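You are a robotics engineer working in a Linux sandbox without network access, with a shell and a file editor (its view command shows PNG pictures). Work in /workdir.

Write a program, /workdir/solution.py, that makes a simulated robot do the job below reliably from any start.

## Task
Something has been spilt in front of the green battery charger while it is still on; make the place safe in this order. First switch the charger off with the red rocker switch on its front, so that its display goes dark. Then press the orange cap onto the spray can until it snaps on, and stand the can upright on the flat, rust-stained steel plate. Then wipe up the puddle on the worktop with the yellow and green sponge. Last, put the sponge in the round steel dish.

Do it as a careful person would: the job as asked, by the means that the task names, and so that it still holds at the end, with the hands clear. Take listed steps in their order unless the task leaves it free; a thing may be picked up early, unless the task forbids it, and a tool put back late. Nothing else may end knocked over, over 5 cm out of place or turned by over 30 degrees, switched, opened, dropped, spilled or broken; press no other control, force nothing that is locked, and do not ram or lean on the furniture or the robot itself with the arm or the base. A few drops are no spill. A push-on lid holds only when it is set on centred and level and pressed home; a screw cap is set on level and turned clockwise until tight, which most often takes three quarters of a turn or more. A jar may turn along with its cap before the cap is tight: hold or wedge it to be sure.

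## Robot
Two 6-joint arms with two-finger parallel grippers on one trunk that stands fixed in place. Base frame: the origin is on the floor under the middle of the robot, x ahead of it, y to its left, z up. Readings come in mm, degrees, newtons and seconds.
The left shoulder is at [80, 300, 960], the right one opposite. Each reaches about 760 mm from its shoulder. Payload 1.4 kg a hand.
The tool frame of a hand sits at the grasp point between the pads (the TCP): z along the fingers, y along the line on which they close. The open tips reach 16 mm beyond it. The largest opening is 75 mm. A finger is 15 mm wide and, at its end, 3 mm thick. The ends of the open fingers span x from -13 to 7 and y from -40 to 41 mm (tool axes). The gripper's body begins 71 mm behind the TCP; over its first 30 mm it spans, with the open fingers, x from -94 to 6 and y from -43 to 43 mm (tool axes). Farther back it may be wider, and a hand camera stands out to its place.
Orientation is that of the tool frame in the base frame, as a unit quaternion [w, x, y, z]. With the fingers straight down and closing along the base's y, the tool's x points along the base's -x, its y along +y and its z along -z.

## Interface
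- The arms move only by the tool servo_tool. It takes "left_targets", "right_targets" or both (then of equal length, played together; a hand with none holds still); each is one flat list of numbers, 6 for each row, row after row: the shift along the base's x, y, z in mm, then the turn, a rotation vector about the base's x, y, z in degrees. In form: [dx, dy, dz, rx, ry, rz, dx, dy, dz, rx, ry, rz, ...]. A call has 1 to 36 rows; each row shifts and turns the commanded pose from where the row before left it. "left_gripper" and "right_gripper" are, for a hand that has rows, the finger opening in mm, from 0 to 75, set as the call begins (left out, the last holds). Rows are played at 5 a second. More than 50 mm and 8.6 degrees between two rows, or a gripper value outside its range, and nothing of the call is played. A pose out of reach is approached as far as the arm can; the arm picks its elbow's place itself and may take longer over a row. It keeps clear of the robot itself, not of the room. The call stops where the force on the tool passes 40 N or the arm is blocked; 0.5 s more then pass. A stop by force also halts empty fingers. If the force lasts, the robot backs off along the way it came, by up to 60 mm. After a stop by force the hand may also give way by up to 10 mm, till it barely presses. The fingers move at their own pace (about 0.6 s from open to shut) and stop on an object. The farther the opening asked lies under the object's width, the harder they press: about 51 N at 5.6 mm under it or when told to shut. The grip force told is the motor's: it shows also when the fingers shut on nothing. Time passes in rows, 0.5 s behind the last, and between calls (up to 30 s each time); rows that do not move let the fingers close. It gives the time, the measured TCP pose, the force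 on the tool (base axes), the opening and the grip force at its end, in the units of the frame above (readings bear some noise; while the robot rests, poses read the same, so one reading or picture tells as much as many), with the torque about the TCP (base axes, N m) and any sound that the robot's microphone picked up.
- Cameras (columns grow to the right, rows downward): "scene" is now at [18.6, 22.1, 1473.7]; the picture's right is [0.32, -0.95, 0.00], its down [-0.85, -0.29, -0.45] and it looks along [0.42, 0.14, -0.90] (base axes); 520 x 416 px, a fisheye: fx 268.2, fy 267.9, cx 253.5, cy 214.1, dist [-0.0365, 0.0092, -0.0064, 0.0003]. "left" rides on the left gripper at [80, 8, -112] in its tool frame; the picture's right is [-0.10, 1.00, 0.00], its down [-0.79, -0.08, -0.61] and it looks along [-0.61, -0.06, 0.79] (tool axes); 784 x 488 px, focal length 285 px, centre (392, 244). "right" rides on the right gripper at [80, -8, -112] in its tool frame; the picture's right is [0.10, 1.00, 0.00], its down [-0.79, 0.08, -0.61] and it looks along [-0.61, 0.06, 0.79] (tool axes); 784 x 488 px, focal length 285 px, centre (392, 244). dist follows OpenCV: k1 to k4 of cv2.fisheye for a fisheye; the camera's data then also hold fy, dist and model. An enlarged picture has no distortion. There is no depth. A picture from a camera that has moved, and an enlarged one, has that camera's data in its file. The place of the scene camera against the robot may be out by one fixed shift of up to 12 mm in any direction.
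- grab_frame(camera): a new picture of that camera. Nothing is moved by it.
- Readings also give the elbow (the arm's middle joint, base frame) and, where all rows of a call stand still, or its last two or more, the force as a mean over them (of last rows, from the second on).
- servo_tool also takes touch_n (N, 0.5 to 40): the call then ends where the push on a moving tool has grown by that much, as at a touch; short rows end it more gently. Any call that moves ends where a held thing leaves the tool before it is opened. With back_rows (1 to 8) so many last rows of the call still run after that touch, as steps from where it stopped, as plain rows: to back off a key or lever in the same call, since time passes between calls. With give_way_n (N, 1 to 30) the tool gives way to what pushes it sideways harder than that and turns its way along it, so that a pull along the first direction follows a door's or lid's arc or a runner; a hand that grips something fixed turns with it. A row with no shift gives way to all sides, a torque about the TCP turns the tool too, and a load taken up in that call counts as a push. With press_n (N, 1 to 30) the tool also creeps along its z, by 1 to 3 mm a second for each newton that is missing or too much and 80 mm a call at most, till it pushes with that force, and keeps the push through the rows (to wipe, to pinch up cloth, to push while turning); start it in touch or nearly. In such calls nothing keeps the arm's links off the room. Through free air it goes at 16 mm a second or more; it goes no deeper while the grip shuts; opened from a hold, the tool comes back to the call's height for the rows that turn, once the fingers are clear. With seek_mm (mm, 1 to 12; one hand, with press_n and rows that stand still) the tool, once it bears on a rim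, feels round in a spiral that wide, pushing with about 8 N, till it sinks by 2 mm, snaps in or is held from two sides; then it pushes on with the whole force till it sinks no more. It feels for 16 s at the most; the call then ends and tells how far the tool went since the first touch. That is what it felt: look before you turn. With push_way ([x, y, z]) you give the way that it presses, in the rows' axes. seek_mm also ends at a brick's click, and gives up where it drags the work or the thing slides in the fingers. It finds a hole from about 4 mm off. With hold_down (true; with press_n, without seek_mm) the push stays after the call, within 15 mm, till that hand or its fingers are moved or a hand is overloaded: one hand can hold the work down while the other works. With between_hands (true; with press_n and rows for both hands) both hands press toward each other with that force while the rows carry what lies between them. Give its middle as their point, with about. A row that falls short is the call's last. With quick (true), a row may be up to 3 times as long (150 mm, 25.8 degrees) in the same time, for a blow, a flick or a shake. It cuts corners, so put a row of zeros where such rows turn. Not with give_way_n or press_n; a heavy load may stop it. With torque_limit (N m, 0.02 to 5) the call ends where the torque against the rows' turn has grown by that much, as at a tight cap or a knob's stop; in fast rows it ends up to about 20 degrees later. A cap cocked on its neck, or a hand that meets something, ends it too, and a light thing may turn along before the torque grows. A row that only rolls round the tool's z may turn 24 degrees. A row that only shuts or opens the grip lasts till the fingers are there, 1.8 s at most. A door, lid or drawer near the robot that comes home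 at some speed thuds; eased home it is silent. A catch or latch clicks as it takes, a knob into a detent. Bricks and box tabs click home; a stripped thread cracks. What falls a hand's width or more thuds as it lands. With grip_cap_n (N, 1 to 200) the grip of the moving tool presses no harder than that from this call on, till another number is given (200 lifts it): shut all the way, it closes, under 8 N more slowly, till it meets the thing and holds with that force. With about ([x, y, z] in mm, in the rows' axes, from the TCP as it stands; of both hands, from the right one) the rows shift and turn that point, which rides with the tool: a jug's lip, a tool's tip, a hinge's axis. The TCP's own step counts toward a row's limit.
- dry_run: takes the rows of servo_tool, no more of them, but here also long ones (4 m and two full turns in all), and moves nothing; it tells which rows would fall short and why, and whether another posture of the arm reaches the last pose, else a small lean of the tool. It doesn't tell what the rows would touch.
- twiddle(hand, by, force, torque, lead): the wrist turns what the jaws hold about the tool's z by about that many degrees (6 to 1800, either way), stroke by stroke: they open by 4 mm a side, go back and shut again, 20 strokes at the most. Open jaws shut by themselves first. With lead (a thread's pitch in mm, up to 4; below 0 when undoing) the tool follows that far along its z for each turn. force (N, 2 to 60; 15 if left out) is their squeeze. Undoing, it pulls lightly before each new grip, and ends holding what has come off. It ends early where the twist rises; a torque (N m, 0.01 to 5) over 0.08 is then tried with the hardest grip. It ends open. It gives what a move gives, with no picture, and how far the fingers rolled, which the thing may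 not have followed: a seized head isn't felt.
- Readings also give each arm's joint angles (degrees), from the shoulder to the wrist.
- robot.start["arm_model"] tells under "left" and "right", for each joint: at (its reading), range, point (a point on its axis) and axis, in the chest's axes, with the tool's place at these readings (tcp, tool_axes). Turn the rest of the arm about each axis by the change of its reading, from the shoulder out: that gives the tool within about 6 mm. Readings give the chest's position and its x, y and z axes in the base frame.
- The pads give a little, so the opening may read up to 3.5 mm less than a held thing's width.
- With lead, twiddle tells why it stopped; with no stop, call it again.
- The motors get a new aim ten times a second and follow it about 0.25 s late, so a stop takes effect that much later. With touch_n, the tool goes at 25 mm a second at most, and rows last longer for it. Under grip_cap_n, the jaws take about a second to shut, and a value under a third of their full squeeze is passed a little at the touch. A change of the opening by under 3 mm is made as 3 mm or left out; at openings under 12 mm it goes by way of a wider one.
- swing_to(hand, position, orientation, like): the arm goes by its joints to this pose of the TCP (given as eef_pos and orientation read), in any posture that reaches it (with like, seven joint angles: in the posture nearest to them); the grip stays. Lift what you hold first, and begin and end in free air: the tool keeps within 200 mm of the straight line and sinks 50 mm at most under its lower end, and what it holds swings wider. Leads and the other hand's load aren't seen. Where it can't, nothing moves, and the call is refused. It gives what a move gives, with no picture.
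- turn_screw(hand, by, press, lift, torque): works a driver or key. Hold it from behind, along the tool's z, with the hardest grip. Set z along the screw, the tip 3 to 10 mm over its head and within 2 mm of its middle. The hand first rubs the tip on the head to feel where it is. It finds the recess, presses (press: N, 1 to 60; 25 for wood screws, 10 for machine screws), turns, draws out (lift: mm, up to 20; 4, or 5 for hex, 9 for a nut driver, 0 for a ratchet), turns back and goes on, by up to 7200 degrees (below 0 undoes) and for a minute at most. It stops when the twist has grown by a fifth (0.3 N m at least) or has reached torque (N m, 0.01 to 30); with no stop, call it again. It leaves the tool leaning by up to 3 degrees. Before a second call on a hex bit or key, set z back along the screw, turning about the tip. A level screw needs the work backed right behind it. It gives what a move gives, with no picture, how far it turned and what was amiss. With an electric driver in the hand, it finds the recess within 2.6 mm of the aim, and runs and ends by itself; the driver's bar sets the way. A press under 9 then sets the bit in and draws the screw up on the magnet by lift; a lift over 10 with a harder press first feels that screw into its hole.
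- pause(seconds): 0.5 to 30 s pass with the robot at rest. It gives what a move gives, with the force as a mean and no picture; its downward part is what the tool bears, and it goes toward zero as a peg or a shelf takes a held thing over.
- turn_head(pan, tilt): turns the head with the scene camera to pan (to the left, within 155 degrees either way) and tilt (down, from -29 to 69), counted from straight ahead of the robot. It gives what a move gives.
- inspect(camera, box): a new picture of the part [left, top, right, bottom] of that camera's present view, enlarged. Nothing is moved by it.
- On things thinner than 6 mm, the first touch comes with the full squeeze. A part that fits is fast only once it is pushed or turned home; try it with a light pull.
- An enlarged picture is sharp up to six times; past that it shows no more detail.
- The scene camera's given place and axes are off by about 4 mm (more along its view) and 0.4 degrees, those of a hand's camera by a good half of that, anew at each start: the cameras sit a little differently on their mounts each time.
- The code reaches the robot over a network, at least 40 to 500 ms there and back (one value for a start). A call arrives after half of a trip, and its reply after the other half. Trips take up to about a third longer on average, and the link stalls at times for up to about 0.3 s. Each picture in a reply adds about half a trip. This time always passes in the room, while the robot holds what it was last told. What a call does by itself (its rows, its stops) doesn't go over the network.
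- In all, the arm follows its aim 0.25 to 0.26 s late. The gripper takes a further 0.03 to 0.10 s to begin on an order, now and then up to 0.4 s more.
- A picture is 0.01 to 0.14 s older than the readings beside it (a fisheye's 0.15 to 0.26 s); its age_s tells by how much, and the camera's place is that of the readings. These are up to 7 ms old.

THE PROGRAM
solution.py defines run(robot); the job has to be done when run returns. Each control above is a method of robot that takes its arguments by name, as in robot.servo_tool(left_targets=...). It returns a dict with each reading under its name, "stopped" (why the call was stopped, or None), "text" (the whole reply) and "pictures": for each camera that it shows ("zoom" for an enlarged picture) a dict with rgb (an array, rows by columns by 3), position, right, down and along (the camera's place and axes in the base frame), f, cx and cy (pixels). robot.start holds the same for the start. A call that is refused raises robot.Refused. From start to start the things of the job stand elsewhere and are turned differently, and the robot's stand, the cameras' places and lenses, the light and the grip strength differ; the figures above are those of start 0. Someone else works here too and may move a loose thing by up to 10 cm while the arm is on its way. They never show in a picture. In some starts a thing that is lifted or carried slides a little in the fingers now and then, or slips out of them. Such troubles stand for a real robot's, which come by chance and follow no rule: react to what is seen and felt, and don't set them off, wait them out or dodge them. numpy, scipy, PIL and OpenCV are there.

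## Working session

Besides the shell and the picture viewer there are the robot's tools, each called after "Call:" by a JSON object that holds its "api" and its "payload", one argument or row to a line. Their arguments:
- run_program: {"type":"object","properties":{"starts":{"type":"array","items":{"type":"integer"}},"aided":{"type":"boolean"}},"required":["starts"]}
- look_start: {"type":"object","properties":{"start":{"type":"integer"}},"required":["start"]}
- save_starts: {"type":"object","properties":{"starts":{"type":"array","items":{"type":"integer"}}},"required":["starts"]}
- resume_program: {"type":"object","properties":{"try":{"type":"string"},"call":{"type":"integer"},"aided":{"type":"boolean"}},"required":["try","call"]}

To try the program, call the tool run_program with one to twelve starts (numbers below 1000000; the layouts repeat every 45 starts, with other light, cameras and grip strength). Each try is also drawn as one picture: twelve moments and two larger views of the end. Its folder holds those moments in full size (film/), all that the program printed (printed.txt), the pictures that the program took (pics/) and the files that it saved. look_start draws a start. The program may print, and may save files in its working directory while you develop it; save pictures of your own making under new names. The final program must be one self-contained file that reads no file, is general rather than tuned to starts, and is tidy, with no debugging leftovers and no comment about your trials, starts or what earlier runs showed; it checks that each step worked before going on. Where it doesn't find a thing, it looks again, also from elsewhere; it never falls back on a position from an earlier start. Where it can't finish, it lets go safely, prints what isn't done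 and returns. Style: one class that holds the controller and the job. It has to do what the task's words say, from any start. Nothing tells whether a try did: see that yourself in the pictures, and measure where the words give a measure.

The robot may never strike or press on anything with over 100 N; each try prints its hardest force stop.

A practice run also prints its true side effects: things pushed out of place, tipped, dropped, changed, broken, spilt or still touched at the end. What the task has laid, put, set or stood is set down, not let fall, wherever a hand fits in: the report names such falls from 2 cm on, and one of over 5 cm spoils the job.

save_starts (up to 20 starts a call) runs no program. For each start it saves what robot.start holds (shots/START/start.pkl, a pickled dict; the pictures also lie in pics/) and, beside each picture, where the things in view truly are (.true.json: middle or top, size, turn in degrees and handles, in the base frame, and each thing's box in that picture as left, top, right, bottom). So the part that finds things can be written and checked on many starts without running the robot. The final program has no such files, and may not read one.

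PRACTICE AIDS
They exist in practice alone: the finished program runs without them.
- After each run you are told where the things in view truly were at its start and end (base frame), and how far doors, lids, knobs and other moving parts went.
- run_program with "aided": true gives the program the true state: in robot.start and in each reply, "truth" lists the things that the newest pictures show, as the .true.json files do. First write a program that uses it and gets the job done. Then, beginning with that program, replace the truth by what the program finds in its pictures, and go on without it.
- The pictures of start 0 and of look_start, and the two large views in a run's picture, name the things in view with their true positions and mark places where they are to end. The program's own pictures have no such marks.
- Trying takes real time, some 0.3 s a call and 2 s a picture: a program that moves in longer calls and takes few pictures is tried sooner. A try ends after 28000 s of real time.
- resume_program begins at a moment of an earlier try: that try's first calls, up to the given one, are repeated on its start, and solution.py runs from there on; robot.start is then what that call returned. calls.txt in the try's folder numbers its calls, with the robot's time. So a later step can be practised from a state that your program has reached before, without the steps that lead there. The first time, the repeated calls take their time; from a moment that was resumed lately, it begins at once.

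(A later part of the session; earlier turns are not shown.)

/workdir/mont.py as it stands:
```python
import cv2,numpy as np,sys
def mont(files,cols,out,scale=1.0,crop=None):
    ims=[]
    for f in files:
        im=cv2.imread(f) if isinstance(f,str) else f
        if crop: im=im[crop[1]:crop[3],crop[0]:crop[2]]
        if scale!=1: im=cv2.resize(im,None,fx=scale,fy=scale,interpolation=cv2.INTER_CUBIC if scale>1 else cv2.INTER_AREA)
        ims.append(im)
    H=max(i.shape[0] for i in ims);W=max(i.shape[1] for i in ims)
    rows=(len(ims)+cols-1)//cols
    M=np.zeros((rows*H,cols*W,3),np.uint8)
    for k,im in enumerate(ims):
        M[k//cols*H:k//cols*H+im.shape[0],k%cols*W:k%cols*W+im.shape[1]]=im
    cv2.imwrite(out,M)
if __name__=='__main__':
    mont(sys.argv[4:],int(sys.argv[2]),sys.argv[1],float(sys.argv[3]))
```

```bash
cd /workdir; sed -n 400,790p dev/p6_job.py
```

```text
            self.settle(hand, touching - 10 * way, axes, way)
            self.press(hand, way, 14, force)
            self.move(hand, touching - 20 * way, axes)
            if "click" in self.heard:
                break
        self.move(hand, touching - 100 * axes[:, 2], axes)

    def display_glow(self, hand):
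        """How much of the display glows, seen from far to the left, where the can hides the least of it."""
        self.travel(hand, *self.eased(hand, np.array([290.0, 570.0, 1100.0]), tool_axes(-15, 66)))
        self.grip(hand, 75)
        place, axes = self.things["charger"]
        pic = self.look(hand, place + BALLS["charger"][0] * UP, 250)
        seen = self.measure(pic, "charger", place, axes, 100, 0.25)
        free = in_sight(pic["position"], place + DIGITS @ axes.T, self.obstacles("charger"), 8)
        if free.mean() < 0.2:
            raise RuntimeError("the display is hidden")
        return coverage(pic, "glow", seen[0] + DIGITS[free] @ seen[1].T)

    def switch_off(self, hand="left"):
        self.survey("charger", "can", "cap")
        self.press_rocker(hand)
        if self.display_glow(hand) > 0.04:
            raise RuntimeError("the display is still lit")
        self.park(hand)

    # ------------------------------------------------------------ the can

    def take_cap(self, hand):
        """Takes the cap from the side, leaning so that the hand can also bring it over the can."""
        cap, can = self.things["cap"][0], self.things["can"][0]
        choices = grid(np.arange(-40, 61, 5), np.arange(44, 70, 2))
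        axes = np.array([tool_axes(*choice) for choice in choices])
        hold, ahead = cap + CAP_GRIP * UP, unit(axes[..., 2] * [1, 1, 0])
        spheres = hand_spheres(hand, 75)
        gap = np.min([clearance(hand, hold - back * ahead, axes, spheres, self.obstacles("cap", "worktop"))
                      for back in (0, 25, 50)], 0)
        ground = np.min([clearance(hand, hold - back * ahead, axes, spheres, self.obstacles(*self.things))
                         for back in (0, 50)], 0)
        over_can = np.array([tool_axes(self.radial(hand, can), lean) for lean in choices[:, 1]])
        room = np.minimum(self.room(hand, hold, axes), self.room(hand, can + (CAN_HEIGHT + 12 + CAP_GRIP) * UP, over_can))
        score = np.min([gap, 2 * ground, room], 0).clip(None, 25) - 0.01 * np.abs(choices[:, 0] - self.radial(hand, cap))
        best = np.argmax(score)
        if score[best] < 2:
            raise RuntimeError("there is no free way to the cap")
        axes, ahead = axes[best], ahead[best]
        self.grip(hand, 75)
        self.travel(hand, *self.eased(hand, hold - 90 * ahead + 35 * UP, axes))
        self.sight(hand, "cap", 36)
        self.settle(hand, *self.eased(hand, hold - 48 * ahead + 6 * UP, axes), ahead, 4)
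        self.sight(hand, "cap", 12)
        self.settle(hand, hold, axes, ahead, step=10)
        self.sight(hand, "cap", 8)
        if np.linalg.norm(hold - self.pose(hand)[0]) > 2:
            self.settle(hand, hold, axes, ahead)
        self.take_up(hand, "cap", 0)
        self.move(hand, hold + 25 * UP, step=10)
        self.check_held(hand)

    def align_cap(self, hand, span):
        """Measures the held cap and the can in one picture."""
        can = self.things["can"]
        pic = self.look(hand, can[0] + 125 * UP, 95 + span)
        self.check_held(hand, pic)
        self.register(hand, "can", self.measure(pic, "can", *can, span, 0.7))

    def view_of_can(self, hand):
        """A pose short of the can from which its band shows between the held cap and the picture's edge."""
        can = self.things["can"][0]
        out = level(self.radial(hand, can))
        foot = can + CAN_HEIGHT * UP - 95 * out
        place, axes = self.pose_for_held(hand, foot, self.turn_outward(hand, can))
        view = carried(self.mount(hand), axes, place)
        way = rays(view, [view["cx"], 0]) + 1.5 * unit(foot - CAP_RADIUS * out - view["position"])
        band = can + BAND_TOP * UP - CAN_RADIUS * out - view["position"]
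        return place + max(band[2] - way[2] * (band @ out) / (way @ out), -15) * UP, axes

    def snap_cap(self, hand):
        """Sets the held cap on the can, centred and level, and presses it until it snaps."""
        can = self.things["can"][0]
        self.travel(hand, *self.view_of_can(hand), 20)
        self.align_cap(hand, 36)
        self.settle(hand, *self.view_of_can(hand), np.zeros(3), 5)
        self.align_cap(hand, 20)
        self.place_held(hand, can + (CAN_HEIGHT + 8) * UP - 45 * level(self.radial(hand, can)), 5)
        for force in (20, 22, 24, 26):
            self.place_held(hand, can + (CAN_HEIGHT + 8) * UP, 2.5)
            self.move(hand, *self.pose_for_held(hand, can + (CAP_SEAT + 16) * UP), 6)
            self.align_cap(hand, 12)
            if apart(self.held_pose(hand)[0], can) < 8:
                self.place_held(hand, can + (CAP_SEAT + 9) * UP, 1.6)
                self.press(hand, -UP, 7, force)
                if "snap" in self.heard:
                    break
            self.move(hand, self.pose(hand)[0] + 20 * UP, step=10)
        else:
            raise RuntimeError("the cap does not snap on")
        self.snapped = True
        self.release(hand)

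    def cap_can(self, hand="left"):
        if not self.load[hand] and not self.snapped:
            self.survey("can", "cap")
            self.take_cap(hand)
        elif not self.snapped:
            self.survey("can")
        if not self.snapped:
            self.snap_cap(hand)
            self.park(hand)
        self.survey("capped can")

    def take_can(self, hand):
        """Takes the capped can round its body, leaning so that the hand can also bring it over the plate."""
        can, plate = self.things["capped can"][0], self.things["plate"][0] + PLATE_SIZE[2] * UP
        choices = grid(np.arange(-30, 41, 5), np.arange(56, 71, 2))
        axes = np.array([tool_axes(*choice) for choice in choices])
        hold, ahead = can + CAN_GRIP * UP, unit(axes[..., 2] * [1, 1, 0])
        gap = np.min([clearance(hand, hold - back * ahead, axes, hand_spheres(hand, 75), self.obstacles("capped can"))
                      for back in (0, 50)], 0)
        onward = np.array([tool_axes(self.radial(hand, plate), lean) for lean in choices[:, 1]])
        room = np.minimum(self.room(hand, hold + 50 * UP, axes), self.room(hand, plate + (CAN_GRIP + 50) * UP, onward))
        score = np.minimum(gap, room).clip(None, 25) - 0.02 * np.abs(choices - [self.radial(hand, can), 56]) @ [1, 5]
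        best = np.argmax(score)
        if score[best] < 2:
            raise RuntimeError("there is no free way to the can")
        axes, ahead = axes[best], ahead[best]
        self.grip(hand, 75)
        self.travel(hand, hold - 100 * ahead, axes)
        self.sight(hand, "capped can", 36)
        self.settle(hand, hold - 52 * ahead, axes, ahead, 3)
        self.sight(hand, "capped can", 10)
        self.settle(hand, hold, axes, ahead, 2.2, 10)
        self.take_up(hand, "capped can", 0)
        place = self.pose(hand)[0]
        self.follow(hand, [(place, axes, share * CAN_WEIGHT * UP) for share in (0.5, 1)])
        self.settle(hand, place + CAN_LIFT * UP, axes, np.zeros(3), 5, 6)

    def carry_can(self, hand, foot):
        """Brings the can's foot to a place in short stages, minding after each how it hangs in the fingers."""
        for _ in range(30):
            self.check_held(hand)
            here = self.held_pose(hand)[0]
            way = (foot - here) * [1, 1, 0]
            if abs(foot[2] - here[2]) > 8:
                goal = here + (foot[2] - here[2]) * UP
            elif np.linalg.norm(way) > 5:
                goal = foot - way * max(1 - 28 / np.linalg.norm(way), 0)
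            else:
                return
            self.settle(hand, *self.pose_for_held(hand, goal, np.clip(self.turn_outward(hand, goal), -8, 8)), np.zeros(3), 5, 12)
        raise RuntimeError("the can does not get over the plate")

    def stand_can(self, hand="left"):
        if self.load[hand]:
            self.survey("plate")
        else:
            self.survey("capped can", "plate")
            self.take_can(hand)
        top = self.things["plate"][0] + PLATE_SIZE[2] * UP
        if apart(self.pose(hand)[0], top) > 260:
            self.travel(hand, *self.pose_for_held(hand, top + CAN_LIFT * UP, self.turn_outward(hand, top)))
        for _ in range(2):
            self.recheck("plate")
            self.carry_can(hand, self.things["plate"][0] + CAN_LIFT * UP)
        self.set_down(hand, self.things["plate"][0] + PLATE_SIZE[2] * UP)
        self.park(hand)
        self.survey("capped can", "plate")
        if apart(self.raised("capped can", PLATE_SIZE[2]), self.things["plate"][0]) > 30:
            raise RuntimeError("the can is not on the plate")

    # ------------------------------------------------------------ the sponge

    def sponge_grasps(self, hand, sponge, choices):
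        """Tool poses across a sponge's width, for rows of yaw, lean, side tilt and two offsets, and their merit."""
        place, angle = sponge[0], heading(sponge[1][:, 0])
        yaw, lean, tilt, along, across = choices.T
        frames = (turn(np.outer(yaw + angle, UP)) @ turn(np.outer(tilt, [1, 0, 0]))
                  @ turn(np.outer(-lean, [0, 1, 0])) @ tool_axes(0, 0))
        spheres, obstacles = hand_spheres(hand, 75), self.obstacles("sponge", "worktop")
        lowest = np.min((spheres[:, :3] @ frames.swapaxes(1, 2))[..., 2] - spheres[:, 3], 1)
        height = np.maximum(9 - lowest, SPONGE_GRIP)
        places = place + np.c_[along, across, height] @ turn([0, 0, angle]).T
        merit = np.min([clearance(hand, places, frames, spheres, obstacles), self.room(hand, places, frames),
                        self.room(hand, places + 45 * UP, frames) + 8], 0).clip(None, 25)
        body = solids_of("sponge", place, angle)
        tight = np.maximum(5.5 - clearance(hand, places, frames, spheres, body), 0)
        shallow = np.maximum(np.abs(along) + 25 * np.abs(np.sin(np.radians(yaw))) - 40, 0)
        flaws = np.c_[tilt, wrap(yaw, 180), along, across, tight, shallow, height - SPONGE_GRIP]
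        return places, frames, merit - np.abs(flaws) @ [0.2, 0.15, 0.15, 0.1, 2.5, 3, 2]

    def working_grasp(self, hand, sponge):
        """The best grasp with which the sponge, kept flat, can also be brought past the puddle and into the dish."""
        choices = grid([-3, 0, 3, 177, 180, 183], np.arange(40, 57, 2), [0], [-14, 0, 14], [0])
        places, frames, merit = self.sponge_grasps(hand, sponge, choices)
        puddle = self.puddle.mean(0)
        for foot in (self.things["dish"][0] + (DISH_HEIGHT + 12) * UP, puddle + 45 * level(self.radial(hand, puddle))):
            onward = turn(np.outer(self.radial(hand, foot) - np.array([heading(f[:, 2]) for f in frames]), UP))
            merit = np.minimum(merit, self.room(hand, foot + (onward @ (places - sponge[0])[..., None])[..., 0], onward @ frames))
        return choices[np.argmax(merit)], merit.max()

    def plan_turn(self, hand):
        """A grasp, a place and a turn with which the sponge can be laid so that the hand can work with it."""
        sponge = self.things["sponge"]
        choices = grid(np.add.outer([0, 180], np.arange(-32, 33, 8)).ravel(), np.arange(-24, 55, 6),
                       [-6, 0, 6], [-32, -18, 0, 18, 32], [0])
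        for spread in (1, 1, 0.7, 0.5, 0.3, 0):
            choices = choices[np.argsort(-self.sponge_grasps(hand, sponge, choices)[2])[:60]]
            if spread:
                choices = np.vstack([choices, *(choices + spread * self.dice.normal(0, [4, 4, 3, 5, 3], (12, 60, 5)))])
        merit, plans = self.sponge_grasps(hand, sponge, choices)[2], []
        for spot in self.free_spots(sponge[0], 62, "sponge")[:60:4]:
            for yaw in range(-90, 91, 15):
                laid = spot, turn([0, 0, yaw]) @ sponge[1]
                both = np.minimum(merit, self.sponge_grasps(hand, laid, choices)[2] + 3)
                worth = both.max() + min(self.working_grasp(hand, laid)[1], 20) - 0.03 * (apart(spot, sponge[0]) + abs(yaw))
                plans.append((worth, both.max(), choices[np.argmax(both)], spot, yaw))
        if not plans or max(plans, key=lambda plan: plan[0])[1] < -20:
            raise RuntimeError("there is no free way to the sponge")
        return max(plans, key=lambda plan: plan[0])[2:]

    def grasp_sponge(self, hand, choice, opening):
        def grasp():
            return [part[0] for part in self.sponge_grasps(hand, self.things["sponge"], choice[None])[:2]]

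        place, axes = grasp()
        self.grip(hand, 75)
        self.travel(hand, *self.eased(hand, place - 35 * axes[:, 2] + 48 * UP, axes))
        self.sight(hand, "sponge", 36)
        for within in (4, 1.8):
            place, axes = grasp()
            self.settle(hand, place + 28 * UP, axes, -UP, within)
            self.sight(hand, "sponge", 10)
        place, axes = grasp()
        self.move(hand, place, axes, 6)
        if self.pose(hand)[0][2] - place[2] > 6:
            raise RuntimeError("the fingers do not get round the sponge")
        self.take_up(hand, "sponge", opening)
        self.move(hand, self.pose(hand)[0] + 20 * UP, step=10)
        self.check_held(hand)

    def take_sponge(self, hand):
        """Takes the sponge to work with it, after laying it better if the hand cannot take it so as it lies."""
        choice, merit = self.working_grasp(hand, self.things["sponge"])
        if merit < 10:
            choice, spot, yaw = self.plan_turn(hand)
            self.grasp_sponge(hand, choice, 44)
            self.place_held(hand, spot + 15 * UP, 4, yaw)
            self.set_down(hand, spot)
            self.park(hand)
            self.survey("sponge", "dish")
            choice, merit = self.working_grasp(hand, self.things["sponge"])
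            if merit < 5:
                raise RuntimeError("the sponge lies badly for the hand")
        self.grasp_sponge(hand, choice, 33)

    def find_wet(self):
        """The wet points of the worktop: the puddle, or what is left of it."""
        near = np.array([self.edge + 130, 0, WORKTOP]) if self.puddle is None else self.puddle.mean(0)
        pic = self.look("scene", near, 260 if self.puddle is None else 130)
        patches = [patch for patch in wet_points(pic, self.obstacles("worktop")) if 15 < patch.mean(0)[0] - self.edge < 260]
        if self.puddle is None:
            if not patches or len(patches[0]) < 150:
                raise RuntimeError("the puddle is not to be seen")
            near = patches[0].mean(0)
        patches = [patch for patch in patches if apart(patch.mean(0), near) < 100]
        return np.vstack(patches) if patches else None

    def scrub(self, hand, wet):
        """Rubs the sponge to and fro over some points, lane by lane, with a light push."""
        middle = (wet.min(0) + wet.max(0)) / 2
        out, push = level(self.radial(hand, middle)), 4.0
        side = np.cross(UP, out)
        lane, stroke = np.abs((wet - middle) @ np.c_[out, side]).max(0) + [-15, 40]
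        place, axes = self.pose_for_held(hand, middle, self.turn_outward(hand, middle))
        spheres, obstacles, stations = self.spheres(hand), self.obstacles("worktop"), []
        for offset in np.linspace(-max(lane, 12), max(lane, 12), max(int(lane / 20) + 2, 3)):
            line = place + offset * out + np.outer(np.arange(-stroke, stroke + 5, 10), side)
            frames = np.array([axes] * len(line))
            line = line[np.minimum(clearance(hand, line, frames, spheres, obstacles), self.room(hand, line, frames)) > 8]
            stations += [*line, *line[-2::-1]]
        if len(stations) < 3:
            raise RuntimeError("there is no room to wipe")
        self.travel(hand, stations[0] + 25 * UP, axes, 20)
        self.check_held(hand)
        drags = 0.6 * push * uniform_filter1d(unit(np.diff(stations, axis=0, prepend=stations[:1])), 3, axis=0)
        path = [(stations[0] + rise * UP, axes, np.zeros(3)) for rise in (15, 10, 5, 0)]
        path += [(stations[0], axes, -share * push * UP) for share in (0.33, 0.66)]
        path += [(station, axes, drag - push * UP) for station, drag in zip(stations, drags)]
        path += [(stations[-1], axes, share * path[-1][2]) for share in (0.66, 0.33, 0)]
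        self.follow(hand, path + [(stations[-1] + rise * UP, axes, np.zeros(3)) for rise in (10, 20, 30)])
        self.check_held(hand)
        self.travel(hand, place - (stroke + 70) * side - 20 * out + 60 * UP, axes, 20)

    def wipe(self, hand="right"):
        self.survey("dish", *[] if self.load[hand] else ["sponge"])
        if self.puddle is None:
            self.puddle = self.find_wet()
        if not self.load[hand]:
            self.take_sponge(hand)
        wet = self.puddle
        for _ in range(3):
            self.scrub(hand, wet)
            wet = self.find_wet()
            if wet is None:
                return
        raise RuntimeError("the worktop is still wet")

    def stow_sponge(self, hand="right"):
        if not self.load[hand]:
            self.survey("sponge", "dish")
            self.take_sponge(hand)
        beside = np.maximum(self.things["dish"][0] + [-60, 130 * SIDE[hand], 90], [self.edge + 60, -620, 0])
        self.travel(hand, *self.pose_for_held(hand, beside, self.turn_outward(hand, beside)), 20)
        self.survey("dish")
        dish = self.things["dish"][0]
        self.travel(hand, *self.pose_for_held(hand, dish + (DISH_HEIGHT + 16) * UP, self.turn_outward(hand, dish)), 20)
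        self.check_held(hand)
        self.set_down(hand, dish + DISH_FLOOR * UP)
        self.park(hand)
        self.survey("sponge", "dish")
        if apart(self.raised("sponge", DISH_FLOOR), self.things["dish"][0]) > 25:
            raise RuntimeError("the sponge is not in the dish")

    # ------------------------------------------------------------ the whole job

    def regroup(self):
        """After a mishap: notes what the hands still hold and takes them out of the way."""
        for hand in SIDE:
            if self.load[hand] and not self.gripping(hand):
                self.load[hand] = None
            if not self.load[hand]:
                self.force[hand] = np.zeros(3)
                self.grip(hand, 75)
            self.park(hand)
            if not self.load[hand]:
                self.shift[hand], self.skew[hand] = np.zeros(3), np.eye(3)

    def let_go(self):
        """Sets down what the hands hold on a free part of the worktop."""
        for hand in SIDE:
            if self.load[hand]:
                self.survey()
                spots = self.free_spots(np.array([self.edge + 90, 100 * SIDE[hand], WORKTOP]), 55)
                if not len(spots):
                    raise RuntimeError(f"there is no room for the {self.load[hand]}")
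                poses = [self.pose_for_held(hand, spot, self.turn_outward(hand, spot)) for spot in spots]
                places, frames = (np.array(part) for part in zip(*poses))
                gaps = [clearance(hand, places - back * unit(frames[..., 2] * [1, 1, 0]), frames,
                                  hand_spheres(hand, 75), self.obstacles("worktop")) for back in (0, 50, 100)]
                best = np.argmax(np.min([*gaps, 2 * self.room(hand, places, frames)], 0).clip(None, 40))
                self.travel(hand, places[best] + 25 * UP, frames[best])
                self.set_down(hand, spots[best])
                self.park(hand)

    def attempt(self, action):
        """Runs an action and tells whether it went through."""
        try:
            action()
        except (RuntimeError, self.robot.Refused) as trouble:
            print(f"Trouble: {trouble}.")
            return False
        return True

    def run(self):
        steps = {"switch the charger off": self.switch_off, "press the cap onto the can": self.cap_can,
                 "stand the can on the plate": self.stand_can, "wipe up the puddle": self.wipe,
                 "put the sponge in the dish": self.stow_sponge}
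        self.attempt(self.unfold)
        for words, step in list(steps.items()):
            for _ in range(5):
                if self.attempt(step):
                    del steps[words]
                    break
                self.attempt(self.regroup)
            else:
                self.attempt(self.let_go)
                print("Not done: " + "; ".join(steps) + ".")
                return
        print("The job is done.")


def run(robot):
    Job(robot).run()
```

```bash
cd /workdir; cat dev/dbg.py dev/sum.py dev/ed.py dev/an28.py dev/build.sh
```

```text
import pickle, time, traceback, sys
np.set_printoptions(precision=1, suppress=True, linewidth=200)
_fit = fit
LOG = []
FITS = []
def fit(pic, outline, place, axes, shifts, slack):
    out = _fit(pic, outline, place, axes, shifts, slack)
    FITS.append((outline, place, axes, out))
    return out
def say(*a):
    LOG.append(' '.join(' '.join(str(x) for x in a).split()).replace('[ ', '[').replace(' ]', ']'))
def bare(pic):
    return {k: v for k, v in pic.items() if k in ('rgb','position','right','down','along','f','cx','cy')}
def caller():
    names = [f.name for f in traceback.extract_stack() if f.name not in ('servo','follow','move','settle','caller','attempt','run','place_held','measure','check_held','<module>')]
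    return '/'.join(names[-2:])
class Dbg(Job):
    count = 0
    def __init__(self, robot):
        super().__init__(robot)
        class Spy:
            def __getattr__(s, k): return getattr(robot, k)
            def servo_tool(s, **k):
                r = robot.servo_tool(**k)
                if r['stopped']: say('  STOP', r['stopped'][:70])
                if 'out of reach' in r['text']: say('  SHORT', [l for l in r['text'].split('\n') if 'out of reach' in l])
                return r
        self.robot = Spy()
    def servo(self, hand, rows, **o):
        w = step_between(self.aim[hand], rows[-1]); n = len(self.heard)
        try: super().servo(hand, rows, **o)
        finally:
            p, a = self.pose(hand)
            say(f"t{self.now['time']:.0f} {caller()} n{len(rows)} {w[:3]} > {p} op{self.opening(hand):.0f} g{self.now[hand+'_grip_force']:.0f}", self.heard[n:], *[l for l in self.now['text'].split('\n') if not l.startswith(('left', 'right', 'chest', 'time', 'head', 'heard', 'stop'))])
    def measure(self, pic, name, place, axes, *a, **k):
        try:
            return super().measure(pic, name, place, axes, *a, **k)
        finally:
            ol, p0, a0, (p, ax, sh) = FITS[-1]
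            im = pic['rgb'][..., ::-1].copy()
            for P, N, c in ol(pic, p, ax):
                for u in project(pic, P): cv2.circle(im, (int(u[0]*16), int(u[1]*16)), 14, (0, 255, 0), -1, cv2.LINE_AA, 4)
            Dbg.count += 1; tag = f'fit{Dbg.count:02d}_{name.replace(" ", "")}'
            cv2.imwrite(tag + '.jpg', im[::-1, ::-1])
            pickle.dump((bare(pic), name, place, axes, a, k), open(tag + '.pkl', 'wb'))
            h = 126 * ('can' in name)
            say(f'  {tag} {caller()} d {p+h*ax[:,2]-place-h*axes[:,2]} rot {turn_between(axes,ax)} share {sh:.2f}')
    def register(self, hand, *a, **k):
        super().register(hand, *a, **k)
        LOG[-1] += ' '.join(f' shift {self.shift[hand]} skew {turn_between(np.eye(3), self.skew[hand])}'.split(' ')).replace('  ', ' ')
    def settle(self, hand, place, axes, way, within=1.8, step=15.0):
        n = len(LOG)
        try: super().settle(hand, place, axes, way, within, step)
        finally:
            k = len(LOG) - n; LOG[-1] += ' '.join(f' SETTLE x{k} w{within} miss {step_between(self.pose(hand), (place, axes))} bias {self.bias[hand][:3]}'.split(' ')).replace('  ', ' ')
    def look(self, camera, middle, radius):
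        self.last = super().look(camera, middle, radius)
        if camera == 'scene':
            Dbg.count += 1; tag = f'sc{Dbg.count:02d}'
            pickle.dump(bare(self.last), open(tag + '.pkl', 'wb')); self.tag = tag
        return self.last
    def survey(self, *a, **k):
        try: return super().survey(*a, **k)
        finally: say('SURVEY', self.tag, self.edge, *[f'{n} {p[:2]} {heading(ax[:,0]):.0f};' for n, (p, ax) in self.things.items()])
    def check_held(self, hand, pic=None):
        if self.load[hand] == 'sponge':
            place, axes = self.held_pose(hand); Dbg.count += 1
            pickle.dump((bare(self.look(hand, place, 130)), place, axes, self.things, caller()), open(f'held{Dbg.count}.pkl', 'wb'))
        return super().check_held(hand, pic)
    def recheck(self, name):
        old = self.things[name][0]; super().recheck(name); s = SPOTTERS[name](self.last)
        say('RECHECK', self.tag, name, s and ((s[0] - old)[:2], round(s[2], 2)))
    def display_glow(self, hand):
        g = super().display_glow(hand); say('GLOW', g); return g
    def find_wet(self):
        w = super().find_wet(); say('WET', self.tag, None if w is None else (len(w), w.min(0)[:2], w.max(0)[:2]))
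        if self.puddle is None: pickle.dump(w, open('puddle.pkl', 'wb'))
        return w
    def attempt(self, action):
        def wrapped():
            try: action()
            except Exception as e:
                say('TROUBLE', action.__name__, repr(e)); raise
        say('STEP', action.__name__)
        return super().attempt(wrapped)
def flush():
    open('log.txt', 'w').write('\n'.join(LOG) + '\n')
def run(robot):
    try: Dbg(robot).run()
    finally: flush()
import sys,glob,re,numpy as np
for d in sorted(glob.glob(f'runs/{sys.argv[1]}_start*'),key=lambda d:int(d.split('start')[1])):
    try: L=open(d+'/log.txt').read().split('\n')
    except OSError: print(d,'no log'); continue
    S=[(int(m[1]),float(m[2]),np.linalg.norm([float(x) for x in m[3].split()[:3]])) for l in L for m in [re.search(r'SETTLE x(\d+) w([\d.]+) miss \[([^\]]*)\]',l)] if m]
    low=[f"{l.split()[0]}:{m[1]}" for l in L for m in [re.search(r'share ([\d.]+)',l)] if m and float(m[1])<0.62 and 'charger' not in l]
    ev=[]
    for l in L:
        if l.startswith('TROUBLE'): ev.append(l[8:].replace('RuntimeError','')[:110])
        if 'press_rocker/press' in l: ev.append('press')
        if l.endswith('click'): ev.append('click')
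        if 'snap_cap/press' in l: ev.append('snap' if l.rstrip().endswith('snap') else 'NOSNAP')
        if l.startswith('WET'): ev.append('wet '+l.split()[2].strip('(,'))
        if 'thud' in l: ev.append('['+l[:30]+' thud]')
        if l.startswith(('STOP','SHORT')): ev.append(l[:5]+l[l.find('row'):][:80])
    print(d.split('start')[1],f'settles {len(S)} x{np.mean([s[0] for s in S]):.1f} unmet',[f'{s[2]:.1f}/{s[1]}' for s in S if s[2]>s[1]],low,'; '.join(ev))
def sub(p, pairs):
    p='/workdir/dev/'+p; s=open(p).read()
    for a,b in pairs:
        assert s.count(a)==1,(s.count(a),a)
        s=s.replace(a,b)
    open(p,'w').write(s)
def between(p, start, end, new):
    p='/workdir/dev/'+p; s=open(p).read(); a=s.index(start); b=s.index(end,a+1) if end else len(s)
    open(p,'w').write(s[:a]+new+s[b:])
exec(open('dev/lib.py').read()); exec(open('dev/p6_job.py').read())
class J(Job):
    def __init__(s): pass
_fit=fit
def fit(*a):
    global last
    last=_fit(*a); return last
ims=[]; SPC=float(os.environ.get("SPC",1.5))
for f in sys.argv[1:]:
    pic,name,place,axes,a,k=pickle.load(open('runs/'+f+'.pkl','rb')); pic=develop(pic)
    try: J().measure(pic,name,place,axes,*a,**k)
    except RuntimeError: pass
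    p,ax,sh=last; print(f,p+126*ax[:,2]-place-126*axes[:,2],tiltv(ax)-tiltv(axes),sh)
    im=cv2.resize(pic['rgb'][...,::-1],None,fx=2,fy=2,interpolation=cv2.INTER_CUBIC)
    for P,N,c in OUTLINES[name](pic,p,ax):
        m,s=find_edges(pic,P,N,c,3*pic['f']/np.linalg.norm(p-pic['position']))
        for u,n,mm,ss in zip(project(pic,P),N,m,s):
            cv2.circle(im,tuple(np.int32((2*u+.5)*16)),14,(0,255,0),-1,cv2.LINE_AA,4)
            if ss>0.1: cv2.circle(im,tuple(np.int32((2*(u+mm*n)+.5)*16)),14,(255,0,255),-1,cv2.LINE_AA,4)
    c=np.int32(2*project(pic,p+(110 if 'can' in name else 20)*ax[:,2])); im=cv2.copyMakeBorder(im,400,400,400,400,0)
    ims.append(im[c[1]+400-280:c[1]+400+280,c[0]+400-350:c[0]+400+350][::-1,::-1])
mont(ims,2,'v/m1.png',1)
#!/bin/bash
cd /workdir/dev; cat p0_head.py p1_geom.py p2_vis.py p3_shapes.py p4_arm.py p5_find.py p6_job.py "$@" > ../solution.py; python3 -m pyflakes ../solution.py 2>/dev/null; python3 -c "exec(open('../solution.py').read())"
```

```bash
cd /workdir; python3 dev/sum.py 033; ls runs/033_start37 | head -80; grep -n "charger\|GLOW\|TROUBLE\|click" runs/033_start37/log.txt | cut -c1-220
```

```text
31 settles 45 x1.5 unmet ['1.8/1.8', '4.2/1.8'] ['fit15_cap:0.58', 'fit17_cap:0.48'] press; click; snap; wet 1437; STOP row 3 (right hand): the held thing left the tool; the comma; wet None
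35 settles 52 x1.4 unmet [] ['fit13_cap:0.61', 'fit14_cap:0.55', 'fit15_cap:0.53', 'fit17_cap:0.47', 'fit19_cap:0.55', 'fit38_cappedcan:0.59'] press; click; snap; wet 1306; wipe ('the fingers do not get round the sponge'); SHORTrow 5 (row 5: the arm can't take that pose from this posture; short by 19.0 mm a; wipe ('the right arm does not reach so far'); wet None
36 settles 44 x1.2 unmet ['8.6/5.0'] ['fit12_cap:0.57', 'fit13_cap:0.56', 'fit17_cap:0.57', 'fit19_cap:0.61'] press; click; snap; wet 1367; wet None
37 settles 49 x1.5 unmet ['4.0/1.8', '6.1/1.8', '6.0/1.8', '5.4/1.8'] ['fit26_cap:0.60'] press; click; switch_off ('the charger is not where it was'); press; press; press; snap; wet 1354; wet None
38 settles 38 x1.3 unmet [] ['fit15_cap:0.61', 'fit17_cap:0.57'] press; click; snap; wet 1434; wet None
42 settles 43 x1.2 unmet [] ['fit13_cap:0.61', 'fit15_cap:0.51', 'fit17_cap:0.51', 'fit19_cap:0.54'] press; click; snap; wet 1395; wet None
44 settles 46 x1.4 unmet ['1.9/1.8'] ['fit15_cap:0.61', 'fit17_cap:0.56'] press; click; snap; wet 1426; wet None
45 settles 43 x1.2 unmet [] ['fit13_cap:0.60', 'fit14_cap:0.58', 'fit15_cap:0.58', 'fit17_cap:0.48', 'fit19_cap:0.56'] press; click; snap; wet 1375; STOP row 2 (right hand): the held thing left the tool; the comma; wet None
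46 settles 44 x1.2 unmet [] ['fit13_cap:0.53', 'fit15_cap:0.49', 'fit17_cap:0.45', 'fit19_cap:0.48'] press; click; snap; wet 1403; wet None
47 settles 41 x1.3 unmet [] ['fit17_cap:0.49', 'fit19_cap:0.58'] press; click; snap; wet 1447; wet None
53 settles 39 x1.2 unmet [] ['fit15_cap:0.58', 'fit17_cap:0.55'] press; click; snap; wet 1362; STOP row 4 (right hand): the held thing left the tool; the comma; STOP row 14 (right hand): the held thing left the tool; the comm; STOP row 6 (right hand): the held thing left the tool; the comma; STOP row 7 (right hand): the held thing left the tool; the comma; STOP row 8 (right hand): the held thing left the tool; the comma; wet None
56 settles 50 x1.3 unmet [] ['fit12_cap:0.52', 'fit13_cap:0.59', 'fit17_cap:0.56'] press; click; snap; wet 1392; wet None
calls.txt
film
film.png
fit05_rocker.jpg
fit05_rocker.pkl
fit06_rocker.jpg
fit06_rocker.pkl
fit07_charger.jpg
fit07_charger.pkl
fit12_rocker.jpg
fit12_rocker.pkl
fit13_rocker.jpg
fit13_rocker.pkl
fit14_rocker.jpg
fit14_rocker.pkl
fit15_rocker.jpg
fit15_rocker.pkl
fit16_charger.jpg
fit16_charger.pkl
fit20_cap.jpg
fit20_cap.pkl
fit21_cap.jpg
fit21_cap.pkl
fit22_cap.jpg
fit22_cap.pkl
fit23_cap.jpg
fit23_cap.pkl
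fit24_cap.jpg
fit24_cap.pkl
fit25_can.jpg
fit25_can.pkl
fit26_cap.jpg
fit26_cap.pkl
fit27_can.jpg
fit27_can.pkl
fit28_cap.jpg
fit28_cap.pkl
fit29_can.jpg
fit29_can.pkl
fit36_cappedcan.jpg
fit36_cappedcan.pkl
fit37_cappedcan.jpg
fit37_cappedcan.pkl
fit39_cappedcan.jpg
fit39_cappedcan.pkl
fit40_cappedcan.jpg
fit40_cappedcan.pkl
fit41_cappedcan.jpg
fit41_cappedcan.pkl
fit42_cappedcan.jpg
fit42_cappedcan.pkl
fit43_cappedcan.jpg
fit43_cappedcan.pkl
fit44_cappedcan.jpg
fit44_cappedcan.pkl
fit46_cappedcan.jpg
fit46_cappedcan.pkl
fit54_sponge.jpg
fit54_sponge.pkl
fit55_sponge.jpg
fit55_sponge.pkl
fit56_sponge.jpg
fit56_sponge.pkl
held57.pkl
held58.pkl
held59.pkl
held64.pkl
log.txt
pics
printed.txt
puddle.pkl
sc01.pkl
sc02.pkl
sc03.pkl
sc04.pkl
sc08.pkl
sc09.pkl
sc10.pkl
sc11.pkl
sc17.pkl
5:SURVEY sc03 454.0 cap [543.6 148.4] -0; sponge [564.5 -166.5] 0; charger [741. 248.7] -1; can [580. 261.2] -0; plate [545.8 369.7] 5; dish [642. -346.] 0;
16:t39 press_rocker/press n27 [13.6 -0.3 -3.1] > [640.6 182.7 965.3] op0 g35 click
22:fit07_charger display_glow/display_glow d [60.4 -7.1 -87.1] rot [1.3 3.8 -1.6] share 0.18
23:TROUBLE switch_off RuntimeError('the charger is not where it was')
29:SURVEY sc10 454.0 cap [543.6 148.4] -0; sponge [564.1 -166.7] 0; charger [741.1 248.7] -1; can [579.9 261.2] -0; plate [545.7 369.7] 5; dish [642. -346.] 0;
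63:fit16_charger display_glow/display_glow d [75. -5.7 -86.2] rot [8. -0.5 2.8] share 0.39
64:GLOW 0.0
68:SURVEY sc19 454.0 cap [543.6 148.4] -0; sponge [564.1 -166.7] 0; charger [739.6 247.6] -0; can [579.9 261.2] -0; plate [545.8 369.6] 5; dish [642. -346.] 0;
100:SURVEY sc32 454.0 sponge [564.1 -166.7] 0; charger [739.7 248.1] -1; capped can [574.9 259.4] -0; plate [545.7 369.6] 5; dish [642. -346.] 0;
102:SURVEY sc35 454.0 sponge [564. -166.7] 0; charger [739.3 248.1] -1; capped can [574.9 259.4] -0; plate [545.7 369.7] 5; dish [642. -346.] 0;
135:SURVEY sc49 454.0 sponge [564.1 -166.7] 0; charger [739.3 247.3] 0; capped can [539.5 362.5] -0; plate [547.8 372.5] 6; dish [642. -346.] 0;
137:SURVEY sc52 454.0 sponge [564.1 -166.7] 0; charger [739.3 247.3] 0; capped can [539.5 362.5] -0; plate [548. 372.5] 6; dish [642. -346.] 0;
159:SURVEY sc63 454.0 charger [739.3 247.2] 0; capped can [539.5 362.4] -0; plate [548.2 372.5] 6; dish [643.5 -346.] 0;
167:SURVEY sc67 454.0 charger [739.3 247.3] 0; capped can [539.5 362.5] -0; plate [547.8 372.5] 6; sponge [660.4 -351.] 175; dish [640.5 -346.] 0;
```

```bash
cd /workdir; grep -h "charger display" runs/03[1-3]_*/log.txt | cut -c1-140; python3 mont.py v/m1.png 2 1 runs/033_start37/fit07_charger.jpg runs/033_start37/fit16_charger.jpg runs/033_start36/fit07_charger.jpg runs/033_start35/fit07_charger.jpg
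```

```text
fit07_charger display_glow/display_glow d [30.6 -26.4 0.6] rot [-2.8 2.6 2.3] share 0.68
fit07_charger display_glow/display_glow d [28.1 -8.4 -41.2] rot [1. 3.1 -4.4] share 0.48
fit07_charger display_glow/display_glow d [31.1 -66.4 0.8] rot [-2.8 3.7 -1.7] share 0.50
fit07_charger display_glow/display_glow d [81.3 -4.1 -36.9] rot [4.4 -1.1 -0.3] share 0.41
fit07_charger display_glow/display_glow d [29.5 -42.7 -3.] rot [-1.2 1.1 3.] share 0.43
fit07_charger display_glow/display_glow d [27.5 -43.9 -3.6] rot [0.1 1.9 -1.4] share 0.29
fit07_charger display_glow/display_glow d [54.6 -17.9 -36.] rot [2.8 -0.1 0.5] share 0.44
fit07_charger display_glow/display_glow d [51.9 -37.5 -15.] rot [-0. 2.2 -0.5] share 0.46
fit07_charger display_glow/display_glow d [46.3 3. 7.8] rot [1.7 -1.8 2.9] share 0.59
fit07_charger display_glow/display_glow d [39.1 -8.4 6.] rot [2.5 0.1 -5.] share 0.48
fit07_charger display_glow/display_glow d [53.4 -3.8 -65.9] rot [3.8 -0.7 3.6] share 0.31
fit07_charger display_glow/display_glow d [40.3 -42.6 -0.3] rot [-1.1 2.2 -1.3] share 0.47
fit07_charger display_glow/display_glow d [42.5 -62. -37.6] rot [0.2 2.2 1.1] share 0.44
fit07_charger display_glow/display_glow d [-10.2 -3.8 63.8] rot [-5.2 -0.3 1.5] share 0.31
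fit07_charger display_glow/display_glow d [47.5 -8.9 -61.3] rot [1.6 1.8 1.5] share 0.53
fit07_charger display_glow/display_glow d [73.9 -6.1 -26.7] rot [2.8 1.8 -1.8] share 0.44
fit07_charger display_glow/display_glow d [47.3 -49.2 -9.2] rot [1.1 3.1 -5.9] share 0.36
fit07_charger display_glow/display_glow d [36.8 -25.5 -38.4] rot [2.8 1.8 3.3] share 0.51
fit07_charger display_glow/display_glow d [49.4 -15.9 -34.6] rot [2.7 0.2 0.3] share 0.44
fit07_charger display_glow/display_glow d [19.7 -5.1 -5.6] rot [1.4 1.6 0.2] share 0.52
fit07_charger display_glow/display_glow d [82.5 0.6 8.] rot [1.5 -2. 1.] share 0.45
fit07_charger display_glow/display_glow d [29.4 -5.7 8.1] rot [2.7 -0.9 -0.5] share 0.53
fit07_charger display_glow/display_glow d [11.1 0.6 -62.] rot [4.4 4. -0.3] share 0.63
fit07_charger display_glow/display_glow d [26.8 -34.4 3.2] rot [-0.7 2.5 -2.1] share 0.40
fit07_charger display_glow/display_glow d [70.2 -3.6 -26.1] rot [2.9 1.5 -1.5] share 0.44
fit07_charger display_glow/display_glow d [57.4 -18.5 -35.7] rot [2.8 -0.5 1.] share 0.45
fit07_charger display_glow/display_glow d [74. -6.4 -31.2] rot [3.2 -0.9 0.3] share 0.41
fit07_charger display_glow/display_glow d [60.4 -7.1 -87.1] rot [1.3 3.8 -1.6] share 0.18
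fit16_charger display_glow/display_glow d [75. -5.7 -86.2] rot [8. -0.5 2.8] share 0.39
fit07_charger display_glow/display_glow d [75.7 -6.5 -43.5] rot [5.5 -1.5 0.1] share 0.44
fit07_charger display_glow/display_glow d [15.4 -13.5 13.2] rot [0.7 0.8 -0.1] share 0.40
fit07_charger display_glow/display_glow d [42. -41.3 -35.7] rot [-0.2 2.5 1.6] share 0.50
fit07_charger display_glow/display_glow d [19.5 -19.2 4.8] rot [2.6 0.6 3.7] share 0.60
fit07_charger display_glow/display_glow d [69.9 -57. -0.5] rot [-3.6 0.4 6.1] share 0.58
fit07_charger display_glow/display_glow d [80.1 -34.1 -18.6] rot [0.4 0.6 -2.3] share 0.39
fit07_charger display_glow/display_glow d [71.6 -9.6 -60.6] rot [6.1 -0.5 -1.5] share 0.42
fit07_charger display_glow/display_glow d [70.8 -11.5 -71.9] rot [3.6 -1.2 4.4] share 0.32
```

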